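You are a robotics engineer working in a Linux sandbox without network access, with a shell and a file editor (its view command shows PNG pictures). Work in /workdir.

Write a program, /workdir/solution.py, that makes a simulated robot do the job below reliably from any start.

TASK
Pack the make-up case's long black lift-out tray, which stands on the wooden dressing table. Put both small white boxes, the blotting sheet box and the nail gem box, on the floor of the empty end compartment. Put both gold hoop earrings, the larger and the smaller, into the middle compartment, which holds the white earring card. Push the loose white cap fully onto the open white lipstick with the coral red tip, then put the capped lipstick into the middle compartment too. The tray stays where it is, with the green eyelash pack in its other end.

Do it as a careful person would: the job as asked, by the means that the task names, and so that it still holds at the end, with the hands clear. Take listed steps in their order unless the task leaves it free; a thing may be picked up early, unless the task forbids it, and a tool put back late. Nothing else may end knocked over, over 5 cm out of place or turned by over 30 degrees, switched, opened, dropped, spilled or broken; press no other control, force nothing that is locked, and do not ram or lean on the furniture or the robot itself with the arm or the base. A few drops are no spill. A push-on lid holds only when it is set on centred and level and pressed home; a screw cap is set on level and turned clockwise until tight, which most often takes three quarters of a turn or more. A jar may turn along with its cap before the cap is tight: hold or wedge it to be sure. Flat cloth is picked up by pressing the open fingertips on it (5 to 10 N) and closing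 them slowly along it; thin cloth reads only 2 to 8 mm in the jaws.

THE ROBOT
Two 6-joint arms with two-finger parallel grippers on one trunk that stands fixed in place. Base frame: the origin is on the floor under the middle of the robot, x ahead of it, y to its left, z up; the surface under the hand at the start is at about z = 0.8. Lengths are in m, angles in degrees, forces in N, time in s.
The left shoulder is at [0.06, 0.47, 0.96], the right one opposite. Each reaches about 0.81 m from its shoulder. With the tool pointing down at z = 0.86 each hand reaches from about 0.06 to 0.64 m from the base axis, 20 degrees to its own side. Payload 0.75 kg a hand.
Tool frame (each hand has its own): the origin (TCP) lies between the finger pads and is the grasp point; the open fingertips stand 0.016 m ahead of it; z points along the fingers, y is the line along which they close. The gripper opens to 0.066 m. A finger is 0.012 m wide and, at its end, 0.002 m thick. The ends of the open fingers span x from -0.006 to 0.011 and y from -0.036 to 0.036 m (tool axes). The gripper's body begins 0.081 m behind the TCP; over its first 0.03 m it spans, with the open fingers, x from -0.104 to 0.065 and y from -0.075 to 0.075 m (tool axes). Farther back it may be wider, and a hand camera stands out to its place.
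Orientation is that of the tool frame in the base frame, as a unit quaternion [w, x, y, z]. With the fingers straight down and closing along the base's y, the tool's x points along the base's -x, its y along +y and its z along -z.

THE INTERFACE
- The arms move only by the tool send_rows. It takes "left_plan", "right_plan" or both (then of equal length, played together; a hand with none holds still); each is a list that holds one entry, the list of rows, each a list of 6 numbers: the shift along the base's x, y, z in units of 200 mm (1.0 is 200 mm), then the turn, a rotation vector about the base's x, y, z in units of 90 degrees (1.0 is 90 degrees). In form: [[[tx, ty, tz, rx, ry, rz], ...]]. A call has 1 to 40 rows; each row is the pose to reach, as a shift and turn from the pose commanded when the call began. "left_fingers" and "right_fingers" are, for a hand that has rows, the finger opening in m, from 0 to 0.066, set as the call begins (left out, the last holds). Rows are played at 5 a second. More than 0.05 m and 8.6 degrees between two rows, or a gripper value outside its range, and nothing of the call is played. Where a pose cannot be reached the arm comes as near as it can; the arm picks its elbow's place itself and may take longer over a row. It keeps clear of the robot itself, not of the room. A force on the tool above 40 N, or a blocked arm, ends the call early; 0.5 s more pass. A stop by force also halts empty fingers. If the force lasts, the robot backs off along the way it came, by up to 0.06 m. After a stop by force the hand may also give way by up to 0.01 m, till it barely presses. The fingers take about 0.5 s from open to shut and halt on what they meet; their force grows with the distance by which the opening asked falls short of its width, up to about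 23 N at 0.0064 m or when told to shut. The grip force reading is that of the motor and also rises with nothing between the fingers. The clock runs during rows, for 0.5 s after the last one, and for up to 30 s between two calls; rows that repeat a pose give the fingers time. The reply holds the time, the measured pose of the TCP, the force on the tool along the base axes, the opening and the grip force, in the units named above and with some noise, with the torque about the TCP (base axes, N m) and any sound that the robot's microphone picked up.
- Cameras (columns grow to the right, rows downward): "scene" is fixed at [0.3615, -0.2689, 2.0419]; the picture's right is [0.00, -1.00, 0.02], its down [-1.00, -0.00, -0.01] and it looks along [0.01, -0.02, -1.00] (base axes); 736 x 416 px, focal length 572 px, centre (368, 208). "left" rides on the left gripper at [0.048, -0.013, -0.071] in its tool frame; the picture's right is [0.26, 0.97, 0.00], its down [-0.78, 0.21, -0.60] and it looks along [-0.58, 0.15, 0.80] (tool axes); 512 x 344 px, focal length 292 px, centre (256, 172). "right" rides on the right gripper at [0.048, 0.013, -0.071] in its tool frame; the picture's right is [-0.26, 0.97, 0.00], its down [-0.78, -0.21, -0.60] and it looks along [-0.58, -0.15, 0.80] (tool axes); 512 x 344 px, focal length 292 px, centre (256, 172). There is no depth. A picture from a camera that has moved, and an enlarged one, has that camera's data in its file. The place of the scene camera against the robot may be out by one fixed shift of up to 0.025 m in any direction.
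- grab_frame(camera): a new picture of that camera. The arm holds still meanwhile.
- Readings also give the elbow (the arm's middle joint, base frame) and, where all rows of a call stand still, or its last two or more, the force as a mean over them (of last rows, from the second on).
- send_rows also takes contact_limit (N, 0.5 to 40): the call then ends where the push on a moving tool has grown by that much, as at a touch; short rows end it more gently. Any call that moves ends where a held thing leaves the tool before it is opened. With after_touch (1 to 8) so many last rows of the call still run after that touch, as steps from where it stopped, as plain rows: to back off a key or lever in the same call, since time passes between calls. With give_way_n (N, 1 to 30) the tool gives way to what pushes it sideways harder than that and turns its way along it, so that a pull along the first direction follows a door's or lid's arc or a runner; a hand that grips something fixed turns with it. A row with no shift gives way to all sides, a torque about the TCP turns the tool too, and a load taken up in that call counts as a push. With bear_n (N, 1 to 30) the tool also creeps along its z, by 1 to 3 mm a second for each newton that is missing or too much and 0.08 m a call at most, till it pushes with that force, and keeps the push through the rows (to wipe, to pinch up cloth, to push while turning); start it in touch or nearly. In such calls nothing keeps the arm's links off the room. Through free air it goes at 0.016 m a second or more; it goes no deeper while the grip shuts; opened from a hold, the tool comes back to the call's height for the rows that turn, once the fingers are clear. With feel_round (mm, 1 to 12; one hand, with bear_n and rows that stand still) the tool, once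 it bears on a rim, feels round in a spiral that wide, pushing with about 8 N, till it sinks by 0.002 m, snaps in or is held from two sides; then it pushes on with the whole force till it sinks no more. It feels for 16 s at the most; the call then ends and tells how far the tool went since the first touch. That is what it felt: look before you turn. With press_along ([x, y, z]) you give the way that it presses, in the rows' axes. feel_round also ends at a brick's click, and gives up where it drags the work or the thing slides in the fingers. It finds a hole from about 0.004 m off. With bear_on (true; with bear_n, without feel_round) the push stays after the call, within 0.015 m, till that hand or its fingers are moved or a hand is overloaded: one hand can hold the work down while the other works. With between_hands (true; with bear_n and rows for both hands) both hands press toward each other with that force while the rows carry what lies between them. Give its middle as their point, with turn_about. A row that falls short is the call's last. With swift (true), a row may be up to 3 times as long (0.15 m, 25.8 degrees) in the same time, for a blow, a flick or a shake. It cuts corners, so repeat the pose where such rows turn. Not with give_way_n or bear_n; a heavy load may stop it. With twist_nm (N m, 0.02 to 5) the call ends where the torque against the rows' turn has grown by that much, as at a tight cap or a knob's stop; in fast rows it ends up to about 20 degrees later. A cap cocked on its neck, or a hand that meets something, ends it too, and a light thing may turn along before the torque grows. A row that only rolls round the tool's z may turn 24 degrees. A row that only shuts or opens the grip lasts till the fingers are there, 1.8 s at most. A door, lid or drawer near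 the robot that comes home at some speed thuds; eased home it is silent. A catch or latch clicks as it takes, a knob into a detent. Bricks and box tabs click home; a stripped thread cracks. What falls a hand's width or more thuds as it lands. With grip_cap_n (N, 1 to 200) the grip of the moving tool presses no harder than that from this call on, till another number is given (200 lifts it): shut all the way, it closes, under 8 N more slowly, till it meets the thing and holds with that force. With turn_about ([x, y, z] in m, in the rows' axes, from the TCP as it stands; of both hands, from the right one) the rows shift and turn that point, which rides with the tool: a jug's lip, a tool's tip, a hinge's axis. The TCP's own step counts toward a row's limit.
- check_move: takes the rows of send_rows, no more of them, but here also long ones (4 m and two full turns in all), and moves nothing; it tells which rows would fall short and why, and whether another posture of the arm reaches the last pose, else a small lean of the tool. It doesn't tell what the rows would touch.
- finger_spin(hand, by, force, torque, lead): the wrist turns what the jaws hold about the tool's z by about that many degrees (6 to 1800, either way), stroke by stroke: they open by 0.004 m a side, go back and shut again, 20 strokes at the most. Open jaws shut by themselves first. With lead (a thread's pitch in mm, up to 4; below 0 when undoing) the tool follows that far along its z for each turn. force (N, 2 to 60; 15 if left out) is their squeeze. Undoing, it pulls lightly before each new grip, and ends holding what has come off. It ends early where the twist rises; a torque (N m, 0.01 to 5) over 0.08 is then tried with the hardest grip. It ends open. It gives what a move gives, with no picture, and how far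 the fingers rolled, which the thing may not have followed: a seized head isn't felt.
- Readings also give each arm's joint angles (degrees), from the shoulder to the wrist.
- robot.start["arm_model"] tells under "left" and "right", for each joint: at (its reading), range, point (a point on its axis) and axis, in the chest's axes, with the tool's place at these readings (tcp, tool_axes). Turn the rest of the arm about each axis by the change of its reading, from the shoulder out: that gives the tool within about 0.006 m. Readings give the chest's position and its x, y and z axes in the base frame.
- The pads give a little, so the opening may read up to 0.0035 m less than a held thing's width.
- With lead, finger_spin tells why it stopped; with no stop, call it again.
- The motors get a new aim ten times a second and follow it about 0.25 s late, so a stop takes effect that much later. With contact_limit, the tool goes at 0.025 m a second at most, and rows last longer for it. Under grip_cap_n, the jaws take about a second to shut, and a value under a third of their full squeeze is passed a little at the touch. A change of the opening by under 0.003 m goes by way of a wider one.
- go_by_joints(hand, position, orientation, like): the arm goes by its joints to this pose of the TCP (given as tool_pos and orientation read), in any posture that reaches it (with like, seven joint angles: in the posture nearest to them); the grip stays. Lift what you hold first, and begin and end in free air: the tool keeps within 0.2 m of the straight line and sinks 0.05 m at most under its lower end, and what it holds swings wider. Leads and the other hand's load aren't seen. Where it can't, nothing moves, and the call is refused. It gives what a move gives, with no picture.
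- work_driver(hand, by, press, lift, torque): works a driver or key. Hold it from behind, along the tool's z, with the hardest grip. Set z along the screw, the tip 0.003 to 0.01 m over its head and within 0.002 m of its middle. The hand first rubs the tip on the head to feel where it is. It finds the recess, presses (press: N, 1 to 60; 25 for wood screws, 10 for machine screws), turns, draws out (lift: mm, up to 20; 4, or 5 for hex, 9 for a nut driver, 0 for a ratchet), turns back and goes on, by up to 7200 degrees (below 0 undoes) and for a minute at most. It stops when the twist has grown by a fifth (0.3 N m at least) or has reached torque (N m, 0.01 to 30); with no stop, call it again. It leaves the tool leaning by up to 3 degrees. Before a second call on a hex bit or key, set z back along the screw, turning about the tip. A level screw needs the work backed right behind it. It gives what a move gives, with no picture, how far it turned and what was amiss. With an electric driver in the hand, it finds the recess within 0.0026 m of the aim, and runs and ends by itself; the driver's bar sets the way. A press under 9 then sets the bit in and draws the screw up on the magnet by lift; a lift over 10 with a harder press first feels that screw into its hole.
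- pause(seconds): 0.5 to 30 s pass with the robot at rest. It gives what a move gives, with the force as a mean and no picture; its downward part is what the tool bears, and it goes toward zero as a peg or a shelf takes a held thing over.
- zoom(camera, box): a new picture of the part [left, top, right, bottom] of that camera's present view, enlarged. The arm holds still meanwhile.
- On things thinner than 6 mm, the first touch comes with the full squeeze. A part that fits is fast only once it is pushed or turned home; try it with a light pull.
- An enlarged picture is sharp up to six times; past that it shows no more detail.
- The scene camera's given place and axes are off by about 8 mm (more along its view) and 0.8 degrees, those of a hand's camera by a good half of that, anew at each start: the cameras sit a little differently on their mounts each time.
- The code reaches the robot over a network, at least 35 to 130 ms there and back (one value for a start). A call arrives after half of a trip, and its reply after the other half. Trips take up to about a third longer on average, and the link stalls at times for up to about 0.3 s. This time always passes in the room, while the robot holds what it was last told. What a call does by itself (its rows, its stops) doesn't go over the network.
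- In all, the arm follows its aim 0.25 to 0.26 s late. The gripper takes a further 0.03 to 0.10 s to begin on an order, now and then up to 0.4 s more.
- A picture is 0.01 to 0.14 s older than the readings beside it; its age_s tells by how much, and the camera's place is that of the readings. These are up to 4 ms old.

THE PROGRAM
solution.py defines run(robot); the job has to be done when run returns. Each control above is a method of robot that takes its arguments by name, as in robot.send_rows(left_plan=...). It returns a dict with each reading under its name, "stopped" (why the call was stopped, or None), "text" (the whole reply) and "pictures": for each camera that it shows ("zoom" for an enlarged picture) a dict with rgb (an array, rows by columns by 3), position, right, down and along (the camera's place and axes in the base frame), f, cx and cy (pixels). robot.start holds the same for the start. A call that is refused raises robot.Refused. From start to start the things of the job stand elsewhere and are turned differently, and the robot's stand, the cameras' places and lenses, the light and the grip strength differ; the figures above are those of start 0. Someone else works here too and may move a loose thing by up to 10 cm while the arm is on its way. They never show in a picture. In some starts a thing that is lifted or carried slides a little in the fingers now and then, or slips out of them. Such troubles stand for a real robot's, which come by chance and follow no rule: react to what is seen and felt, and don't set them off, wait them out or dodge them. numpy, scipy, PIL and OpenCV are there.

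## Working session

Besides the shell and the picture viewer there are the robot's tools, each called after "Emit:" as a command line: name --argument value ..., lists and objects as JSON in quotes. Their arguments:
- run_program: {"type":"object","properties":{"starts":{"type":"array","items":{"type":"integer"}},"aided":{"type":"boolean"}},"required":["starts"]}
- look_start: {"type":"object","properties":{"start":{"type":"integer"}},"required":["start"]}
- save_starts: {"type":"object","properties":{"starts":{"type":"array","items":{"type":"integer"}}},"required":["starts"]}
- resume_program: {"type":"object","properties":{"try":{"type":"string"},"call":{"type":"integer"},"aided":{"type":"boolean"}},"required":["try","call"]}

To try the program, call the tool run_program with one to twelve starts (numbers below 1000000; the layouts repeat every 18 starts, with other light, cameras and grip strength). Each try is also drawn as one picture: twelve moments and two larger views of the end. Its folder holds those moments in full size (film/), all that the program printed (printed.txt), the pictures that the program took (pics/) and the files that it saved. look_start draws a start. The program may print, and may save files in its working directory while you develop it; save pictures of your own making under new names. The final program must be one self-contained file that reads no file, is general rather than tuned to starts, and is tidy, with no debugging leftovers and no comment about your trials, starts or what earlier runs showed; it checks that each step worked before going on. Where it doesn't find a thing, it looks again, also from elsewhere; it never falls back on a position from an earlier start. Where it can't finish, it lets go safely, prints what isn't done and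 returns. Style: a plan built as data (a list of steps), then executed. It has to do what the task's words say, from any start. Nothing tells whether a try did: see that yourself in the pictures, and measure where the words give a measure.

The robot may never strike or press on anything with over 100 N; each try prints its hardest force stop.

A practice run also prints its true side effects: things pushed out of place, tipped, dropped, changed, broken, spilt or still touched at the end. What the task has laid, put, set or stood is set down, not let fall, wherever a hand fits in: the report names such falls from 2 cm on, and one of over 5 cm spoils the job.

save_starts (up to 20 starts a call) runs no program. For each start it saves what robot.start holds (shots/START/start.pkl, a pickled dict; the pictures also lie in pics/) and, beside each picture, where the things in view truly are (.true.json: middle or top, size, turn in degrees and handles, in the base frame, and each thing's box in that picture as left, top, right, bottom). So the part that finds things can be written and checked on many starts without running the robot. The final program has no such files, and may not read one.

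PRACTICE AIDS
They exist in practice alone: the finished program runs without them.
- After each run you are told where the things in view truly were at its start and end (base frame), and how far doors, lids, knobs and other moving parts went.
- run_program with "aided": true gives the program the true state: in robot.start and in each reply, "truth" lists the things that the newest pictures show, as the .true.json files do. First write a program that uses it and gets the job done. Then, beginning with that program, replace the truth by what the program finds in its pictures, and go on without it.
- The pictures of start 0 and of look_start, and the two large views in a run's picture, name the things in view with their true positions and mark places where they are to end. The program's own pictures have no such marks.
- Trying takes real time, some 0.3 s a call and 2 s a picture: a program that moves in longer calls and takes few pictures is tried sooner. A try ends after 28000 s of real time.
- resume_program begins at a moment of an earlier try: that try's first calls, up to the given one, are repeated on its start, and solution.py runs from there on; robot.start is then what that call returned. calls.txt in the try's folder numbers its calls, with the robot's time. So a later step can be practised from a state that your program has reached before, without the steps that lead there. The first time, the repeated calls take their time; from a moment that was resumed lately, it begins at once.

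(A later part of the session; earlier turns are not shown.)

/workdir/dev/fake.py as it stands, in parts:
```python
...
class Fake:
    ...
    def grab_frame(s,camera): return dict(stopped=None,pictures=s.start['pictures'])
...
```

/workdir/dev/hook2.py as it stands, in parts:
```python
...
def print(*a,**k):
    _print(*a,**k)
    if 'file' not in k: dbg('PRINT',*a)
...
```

View /tmp/m1.png

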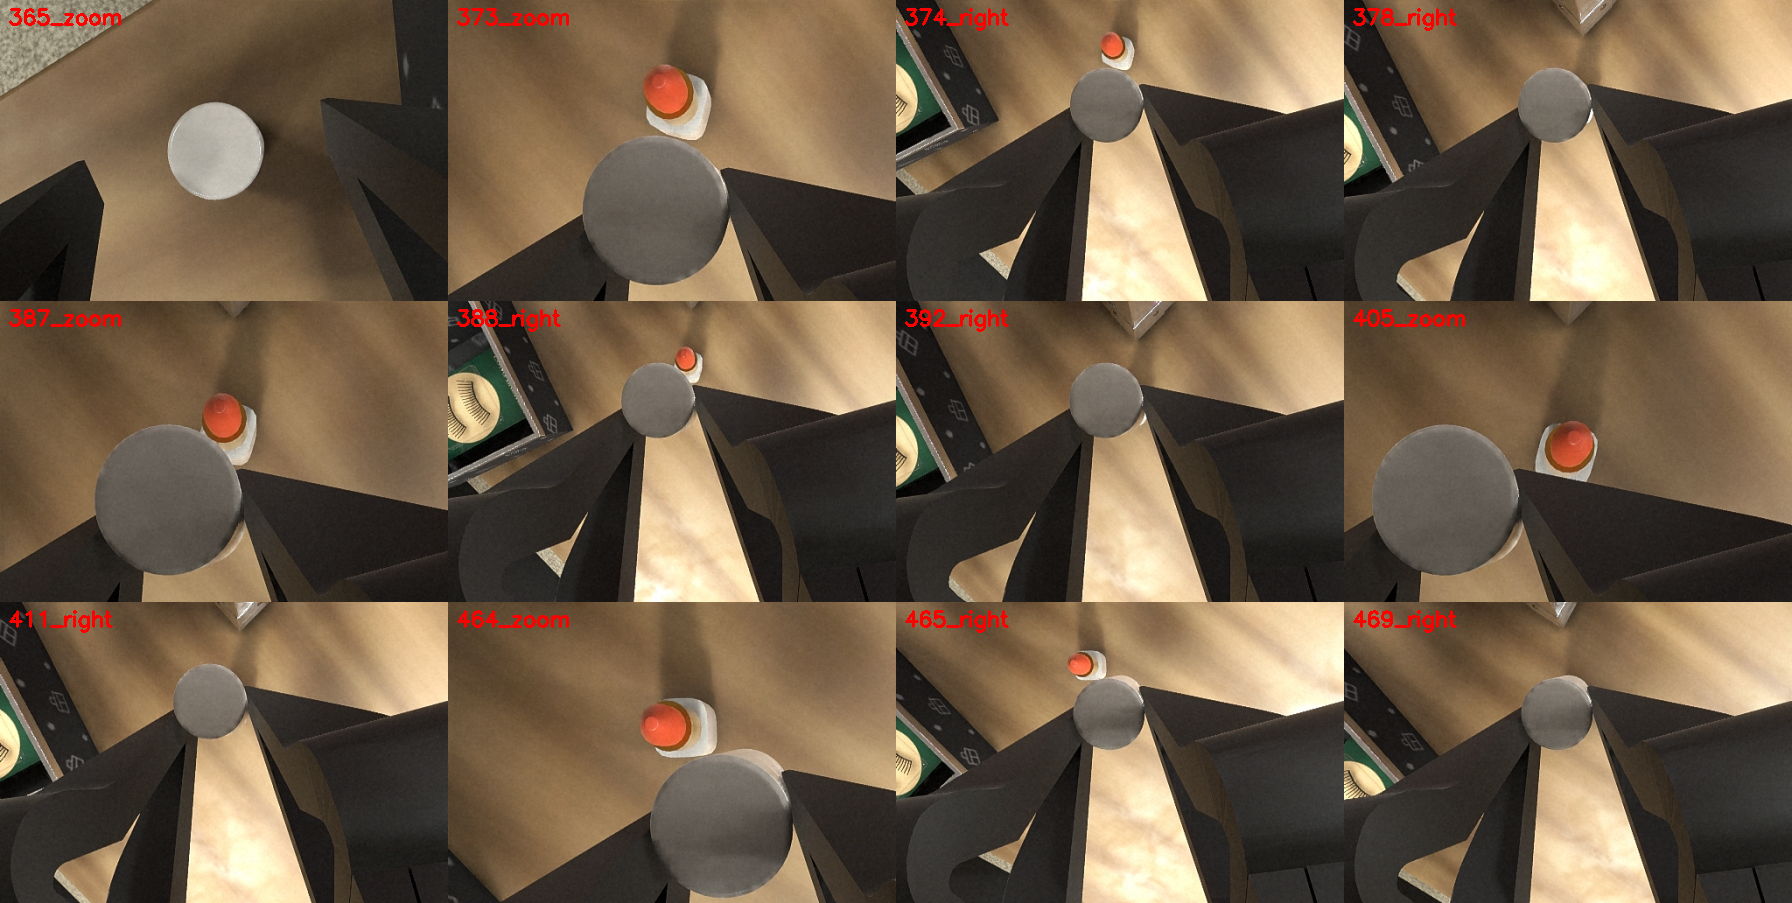

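View /tmp/m2.png

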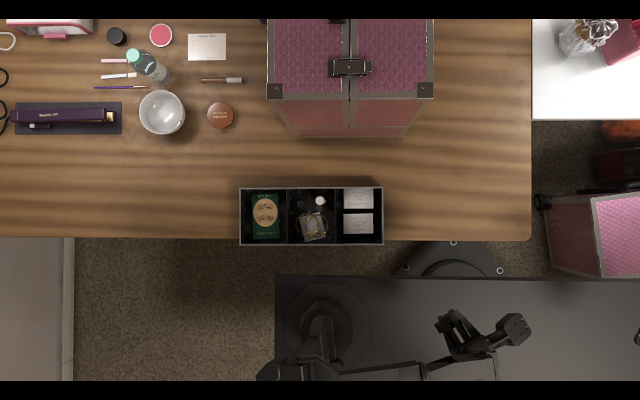

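```bash
cd /workdir; cat > solution.py <<'EOF'
def run(robot):
    s = robot.start
    print({k: s.get(k) for k in ("time", "right_tool_pos", "right_orientation", "right_contact_force", "right_opening", "stopped")})
    for camera in ("right", "scene"):
        r = robot.grab_frame(camera=camera)
        for t in r.get("truth", []):
            if "lipstick" in t["name"]:
                print(camera, t)
EOF
```

```text
(no output)
```

Emit:
resume_program --try "046_start154" --call 337 --aided true

```text
start 154: the program ran to its end; ended at 517 s after 2 calls; force stops 1, the hardest at 40 N; side effects: lipstick/cap is still touched; picture: runs/047_start154/film.png
truly, at the start (base frame, m): blotting sheet box middle [0.33, 0.244, 0.811], turned 31.0 degrees; lift-out tray card compartment top [0.36, 0.038, 0.803], turned -109.0 degrees; nail gem box middle [0.445, 0.191, 0.811], turned -100.0 degrees; hoop earring middle [0.507, -0.386, 0.802], turned -41.0 degrees; lift-out tray jewellery compartment top [0.321, -0.075, 0.803], turned -109.0 degrees; hoop earring middle [0.528, 0.091, 0.802], turned 47.0 degrees; lipstick middle [0.447, -0.303, 0.833], turned -148.0 degrees; lift-out tray middle [0.321, -0.075, 0.826], turned -109.0 degrees; lipstick cap middle [0.27, -0.3, 0.823], turned -90.0 degrees; false eyelash pack middle [0.282, -0.188, 0.812], turned -107.0 degrees; make-up case left latch middle [0.532, -0.134, 1.267], turned to -0.0 degrees (shut 0.0, open 120.0); earring card middle [0.347, -0.084, 0.803], turned -95.0 degrees; make-up case plain lid middle [0.672, -0.229, 1.139], turned to -0.0 degrees (shut 0.0, open 92.0); bronzer compact lid middle [0.54, 0.2, 0.813], turned to -0.0 degrees (shut 0.0, open 120.0);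 make-up case upper plain-side tray middle [0.672, -0.193, 1.045], slid to 0.0 (shut 0.0, open 0.115); bronzer compact middle [0.54, 0.2, 0.804], turned -90.0 degrees
truly, at the end (base frame, m): blotting sheet box middle [0.403, 0.027, 0.814], turned 71.0 degrees; lift-out tray card compartment top [0.36, 0.038, 0.803], turned -109.0 degrees; nail gem box middle [0.342, 0.041, 0.814], turned -109.0 degrees; hoop earring middle [0.343, -0.087, 0.808], turned 141.0 degrees; lift-out tray jewellery compartment top [0.322, -0.075, 0.803], turned -109.0 degrees; hoop earring middle [0.351, -0.063, 0.805], turned -83.0 degrees; lipstick middle [0.447, -0.303, 0.833], turned -148.0 degrees; lipstick cap middle [0.448, -0.302, 0.887], turned 165.0 degrees; false eyelash pack middle [0.283, -0.188, 0.812], turned -107.0 degrees; earring card middle [0.35, -0.083, 0.803], turned -95.0 degrees; lift-out tray middle [0.322, -0.075, 0.826], turned -109.0 degrees; make-up case middle [0.672, -0.132, 0.965], turned 0.0 degrees; make-up case upper plain-side tray middle [0.672, -0.193, 1.045], slid to 0.0 (shut 0.0, open 0.115); make-up case plain lid middle [0.672, -0.229, 1.139], turned to -0.0 degrees (shut 0.0, open 92.0); make-up case left latch middle [0.532, -0.134, 1.267], turned to -0.0 degrees (shut 0.0, open 120.0); make-up case handle lid middle [0.672, -0.032, 1.14], turned to -0.0 degrees (shut 0.0, open 92.0)
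truly, parts that move: make-up case left latch turns from 0 (shut) to 120 (open) degrees: -0 at the start, -0 to -0 on the way, -0 at the end; make-up case plain lid turns from 0 (shut) to 92 (open) degrees: -0 at the start, -0 to -0 on the way, -0 at the end; bronzer compact lid turns from 0 (shut) to 120 (open) degrees: -0 at the start, -0 to -0 on the way, -0 at the end; make-up case upper plain-side tray slides from 0 (shut) to 115 (open) mm: 0 at the start, 0 to 0 on the way, 0 at the end; make-up case handle lid turns from 0 (shut) to 92 (open) degrees: -0 at the start, -0 to -0 on the way, -0 at the end
{'time': 516.8, 'right_tool_pos': [0.4422, -0.3113, 0.8986], 'right_orientation': [-0.115, 0.846, 0.479, 0.204], 'right_contact_force': [4.3, 0.2, 7.3], 'right_opening': 0.0199, 'stopped': None}
right {'name': 'lipstick', 'centre': [0.447, -0.303, 0.833], 'size': [0.02, 0.02, 0.067], 'yaw': -148.0, 'tilt': 0, 'foot_top_z': [0.8, 0.867]}
right {'name': 'lipstick cap', 'centre': [0.448, -0.302, 0.887], 'size': [0.021, 0.021, 0.047], 'yaw': 165.0, 'tilt': 3, 'foot_top_z': [0.863, 0.911]}
scene {'name': 'lipstick', 'centre': [0.447, -0.303, 0.833], 'size': [0.02, 0.02, 0.067], 'yaw': -148.0, 'tilt': 0, 'foot_top_z': [0.8, 0.867]}
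scene {'name': 'lipstick cap', 'centre': [0.448, -0.302, 0.887], 'size': [0.021, 0.021, 0.047], 'yaw': 165.0, 'tilt': 3, 'foot_top_z': [0.863, 0.911]}
```

```bash
cd /workdir; cp clean_046.py solution.py
```

```text
(no output)
```

```bash
cd /workdir; python - <<'EOF'
L=[l.split() for l in open('runs/046_start154/calls.txt')]
L=[l for l in L if l and l[0].isdigit()]
s=''
t0=0
for l in L[:316]:
    t=float(l[1]); s+=('%s:'%l[0] if int(l[0])%10==0 else '')+({'grab_frame':'G ','zoom':'Z '}.get(l[3]) or '%.1f '%(t-t0)); t0=t
print(s)
EOF
cat dev/hook.py | head -90
```

```text
1.2 2.6 1.2 2.7 G Z Z Z Z 10:6.7 G 4.6 G 3.0 G 1.9 G 3.2 G 20:2.5 G 2.3 G 2.9 G 4.4 2.8 G 2.8 30:G 4.8 G 3.3 G 2.7 G 2.9 G 1.6 40:G 2.0 G 8.1 G 4.7 G 3.2 G 4.3 50:2.9 G 3.0 G 2.3 G 2.9 2.6 G 3.6 60:G 3.0 G 0.9 1.6 G 1.3 1.2 1.2 1.2 70:1.4 2.0 2.1 1.3 1.2 1.2 1.2 1.2 1.2 1.2 80:1.0 2.0 0.9 1.6 G 1.7 G 2.2 G 1.7 90:1.1 1.6 G 1.3 1.2 1.2 1.2 1.2 2.8 1.4 100:1.8 1.1 2.8 2.7 G 3.0 2.4 G 3.5 G 110:0.8 1.7 G 1.4 1.1 1.2 1.2 1.4 2.0 1.9 120:1.4 1.2 1.1 1.2 1.2 1.2 1.2 1.0 1.0 2.0 130:1.0 1.3 G 2.5 G 5.3 1.8 G 1.2 1.6 140:G 1.4 1.2 1.2 0.9 1.0 2.2 1.5 2.1 1.4 150:1.2 1.0 1.4 1.2 1.9 G 1.6 G 2.9 G 160:4.4 3.0 G 3.2 4.4 G 4.6 3.3 G 9.1 170:1.2 1.6 1.2 1.2 1.2 1.2 3.2 1.6 1.2 2.7 180:2.2 G 2.3 2.3 G 2.4 4.6 G 4.6 3.3 190:G 8.8 G 1.2 1.6 G 1.4 1.1 1.2 1.0 200:1.0 2.0 1.5 1.5 1.4 1.2 1.8 1.6 1.2 G 210:2.6 G 1.3 1.2 G 1.3 1.2 1.2 1.2 1.1 220:1.7 1.5 1.4 1.2 1.1 1.2 1.2 1.2 1.2 1.7 230:2.0 1.2 1.5 G 4.6 G 3.9 G 1.1 1.6 240:G 1.4 1.2 1.2 1.0 1.0 2.0 2.0 1.9 1.6 250:1.0 1.4 0.9 4.2 2.8 G 2.0 G 2.0 G 260:3.1 2.4 G 1.7 G 2.5 3.6 G 3.9 2.4 270:G 8.2 G 1.3 1.7 G 1.3 1.2 1.2 1.0 280:0.8 2.0 1.6 1.3 1.8 1.1 1.9 1.6 0.9 G 290:6.0 2.0 G 1.4 1.2 G 1.4 1.2 1.2 1.2 300:1.0 1.6 2.2 1.4 1.2 1.2 1.2 1.2 1.2 1.1 310:2.0 2.0 1.2 1.2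 G 4.3 G 


import pickle, time, os
class Proxy:
    def __init__(s,robot):
        s.r=robot; s.start=robot.start; s.Refused=robot.Refused; s.log=[('start',{},robot.start)]; s.T={}; s.t=0; s.n=0; s.note(robot.start)
    def note(s,r):
        s.t=r.get('time',s.t)
        for t in r.get('truth',[]): s.T[t['name'] if t['name']!='hoop earring' else 'hoop%d'%round(t['size'][0]*1000)]=t
    def __getattr__(s,n):
        def f(**k):
            r=getattr(s.r,n)(**k); s.n+=1; s.note(r)
            if 'pictures' in r and r['pictures']:
                s.log.append((n,k,dict(r,pictures={c:dict(d,rgb=cv2.imencode('.jpg',d['rgb'][...,::-1],[1,97])[1]) for c,d in r['pictures'].items()})))
            else: s.log.append((n,k,r))
            if r['stopped']: dbg('STOP',r['stopped'])
            for l in r.get('text','').split('\n'):
                if 'sound' in l.lower() or 'heard' in l.lower() or 'click' in l.lower(): dbg('SOUND',l)
            return r
        return f
PX=None
def dbg(*a):
    with open('debug.txt','a') as f: print('[%d %.0f]'%(PX.n,PX.t),*a,file=f)
def mm(v): return (np.array(v)*1e3).round(1)
def overlay(pic,shape,pose,name):
    im=pic.rgb.clip(0,255).astype('u1')[...,::-1].copy(); im[pic.hidden>0,0]=120
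    for u in pic.pixels(transform(pic.seen_from(pose),pic.outline(shape,pose)[0])):
        if abs(u).max()<5000: cv2.circle(im,(int(u[0]*16),int(u[1]*16)),8,(0,255,0),-1,cv2.LINE_AA,4)
    cv2.putText(im,name,(3,14),0,.5,(0,255,255),1); cv2.imwrite('ov_%04d_%s.jpg'%(PX.n,name.split(' q')[0].replace(' ','_')),im)
_fit=Picture.fit
def fit(s,*a,**k):
    r=_fit(s,*a,**k); Picture.last=r; return r
Picture.fit=fit
_obs=Thing.observe
def observe(s,pic,least=0.55,guess=None):
    b=pic.seen_from(s.pose()); r=_obs(s,pic,least,guess); g=Picture.last
    dbg('  obs',pic.camera,s.name,'OK' if r else 'NO','%.2f/%.2f'%(g.matched,g.in_view),'moved',mm(place_of(inverse(b)@pic.seen_from(s.pose()))),'at',mm(s.place()))
    if s.name not in('tray','earring card') or not r: overlay(pic,s.shape,s.pose() if r else g.pose,'%s q%.2f'%(s.name,g.quality))
    return r
Thing.observe=observe
def traced(cls,*names):
    for n in names:
        def w(s,*a,_f=getattr(cls,n),_n=n,**k):
            dbg(_n,*[getattr(x,'name',getattr(x,'side',x if isinstance(x,str) else '')) for x in a])
            try: return _f(s,*a,**k)
            except Trouble as e: dbg('TROUBLE in',_n,e); raise
        setattr(cls,n,w)
traced(Workplace,'survey','find_tray','calibrate','search','search_tumbled')
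def hooked(main):
    def run(robot):
        global PX
        PX=robot=Proxy(robot); np.set_printoptions(precision=2,suppress=True,linewidth=170); t0=time.process_time()
        try: main(robot)
        finally: pickle.dump(robot.log,open('log.pkl','wb')); dbg('cpu',time.process_time()-t0)
    return run
```

```bash
cd /workdir; cat > solution.py <<'EOF'
def run(robot):
    s = robot.start
    print({k: s.get(k) for k in ("time", "right_tool_pos", "right_orientation", "right_contact_force", "right_opening", "stopped")})
    print(s.get("text", "")[:500])
    r = robot.grab_frame(camera="right")
    for t in r.get("truth", []):
        if "hoop" in t["name"]:
            print(t)
EOF
```

```text
(no output)
```

Emit:
resume_program --try "046_start154" --call 280 --aided true

```text
start 154: the program ran to its end; ended at 439 s after 1 calls; force stops 1, the hardest at 40 N; side effects: hoop is still touched; picture: runs/048_start154/film.png
truly, at the start (base frame, m): blotting sheet box middle [0.33, 0.244, 0.811], turned 31.0 degrees; lift-out tray card compartment top [0.36, 0.038, 0.803], turned -109.0 degrees; nail gem box middle [0.445, 0.191, 0.811], turned -100.0 degrees; hoop earring middle [0.507, -0.386, 0.802], turned -41.0 degrees; lift-out tray jewellery compartment top [0.321, -0.075, 0.803], turned -109.0 degrees; hoop earring middle [0.528, 0.091, 0.802], turned 47.0 degrees; lipstick middle [0.447, -0.303, 0.833], turned -148.0 degrees; lift-out tray middle [0.321, -0.075, 0.826], turned -109.0 degrees; lipstick cap middle [0.27, -0.3, 0.823], turned -90.0 degrees; false eyelash pack middle [0.282, -0.188, 0.812], turned -107.0 degrees; make-up case left latch middle [0.532, -0.134, 1.267], turned to -0.0 degrees (shut 0.0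, open 120.0); earring card middle [0.347, -0.084, 0.803], turned -95.0 degrees; make-up case plain lid middle [0.672, -0.229, 1.139], turned to -0.0 degrees (shut 0.0, open 92.0); bronzer compact lid middle [0.54, 0.2, 0.813], turned to -0.0 degrees (shut 0.0, open 120.0); make-up case upper plain-side tray middle [0.672, -0.193, 1.045], slid to 0.0 (shut 0.0, open 0.115); bronzer compact middle [0.54, 0.2, 0.804], turned -90.0 degrees
truly, at the end (base frame, m): blotting sheet box middle [0.403, 0.027, 0.814], turned 71.0 degrees; lift-out tray card compartment top [0.36, 0.038, 0.803], turned -109.0 degrees; nail gem box middle [0.342, 0.041, 0.814], turned -109.0 degrees; hoop earring middle [0.447, -0.174, 0.802], turned -159.0 degrees; lift-out tray jewellery compartment top [0.322, -0.075, 0.803], turned -109.0 degrees; hoop earring middle [0.349, -0.064, 0.805], turned -84.0 degrees; lipstick middle [0.447, -0.303, 0.833], turned -148.0 degrees; earring card middle [0.35, -0.083, 0.803], turned -95.0 degrees; false eyelash pack middle [0.283, -0.188, 0.812], turned -107.0 degrees; lift-out tray middle [0.322, -0.075, 0.826], turned -109.0 degrees; lipstick cap middle [0.27, -0.3, 0.823], turned -90.0 degrees; make-up case middle [0.672, -0.132, 0.965], turned 0.0 degrees; make-up case upper plain-side tray middle [0.672, -0.193, 1.045], slid to 0.0 (shut 0.0, open 0.115); make-up case plain lid middle [0.672, -0.229, 1.139], turned to -0.0 degrees (shut 0.0, open 92.0); bronzer compact lid middle [0.54, 0.2, 0.813], turned to -0.0 degrees (shut 0.0, open 120.0); bronzer compact middle [0.54, 0.2, 0.804], turned -90.0 degrees
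truly, parts that move: make-up case left latch turns from 0 (shut) to 120 (open) degrees: -0 at the start, -0 to -0 on the way, -0 at the end; make-up case plain lid turns from 0 (shut) to 92 (open) degrees: -0 at the start, -0 to -0 on the way, -0 at the end; bronzer compact lid turns from 0 (shut) to 120 (open) degrees: -0 at the start, -0 to -0 on the way, -0 at the end; make-up case upper plain-side tray slides from 0 (shut) to 115 (open) mm: 0 at the start, 0 to 0 on the way, 0 at the end; make-up case handle lid turns from 0 (shut) to 92 (open) degrees: -0 at the start, -0 to -0 on the way, -0 at the end
{'time': 438.9, 'right_tool_pos': [0.4252, -0.1931, 0.8156], 'right_orientation': [0.053, 0.937, -0.293, 0.184], 'right_contact_force': [2.0, 4.3, 2.7], 'right_opening': 0.0043, 'stopped': 'stopped in row 1 (right hand): the force on the tool passed its limit at 40 N (the readings are from after the stop); the commanded pose is now the measured one'}
time: 438.9
left_tool_pos: [0.0825, 0.2058, 1.0477]
left_orientation: [-0.026, 0.487, 0.873, -0.002]
left_contact_force: [-0.4, -1.5, 1.3]
left_mean force: [-0.02, -4.96, 0.35]
left_moment: [0.24, -0.06, 0.03]
left_opening: 0.066
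left_finger_force: 0.1
left_joint angles: [83.2, -16.6, 0.0, 109.9, 2.5, 88.4, 24.7]
left_elbow: [0.0571, 0.498, 1.265]
right_tool_pos: [0.4252, -0.1931, 0.8156]
right_orientation: [0.053, 0.937, -0.293, 0.184]
right_contact_force: [2.0, 4.3, 2.7]
right_mean force: [-4.
{'name': 'hoop earring', 'centre': [0.447, -0.174, 0.802], 'size': [0.062, 0.062, 0.003], 'yaw': -159.0, 'tilt': 179, 'foot_top_z': [0.8, 0.805]}
{'name': 'hoop earring', 'centre': [0.349, -0.064, 0.805], 'size': [0.06, 0.06, 0.003], 'yaw': -84.0, 'tilt': 180, 'foot_top_z': [0.804, 0.807]}
```

```bash
cd /workdir; cp clean_046.py solution.py
```

```text
(no output)
```

```bash
cd /workdir; cmp solution.py clean_046.py && echo "clean build in place"
```

```text
clean build in place
```

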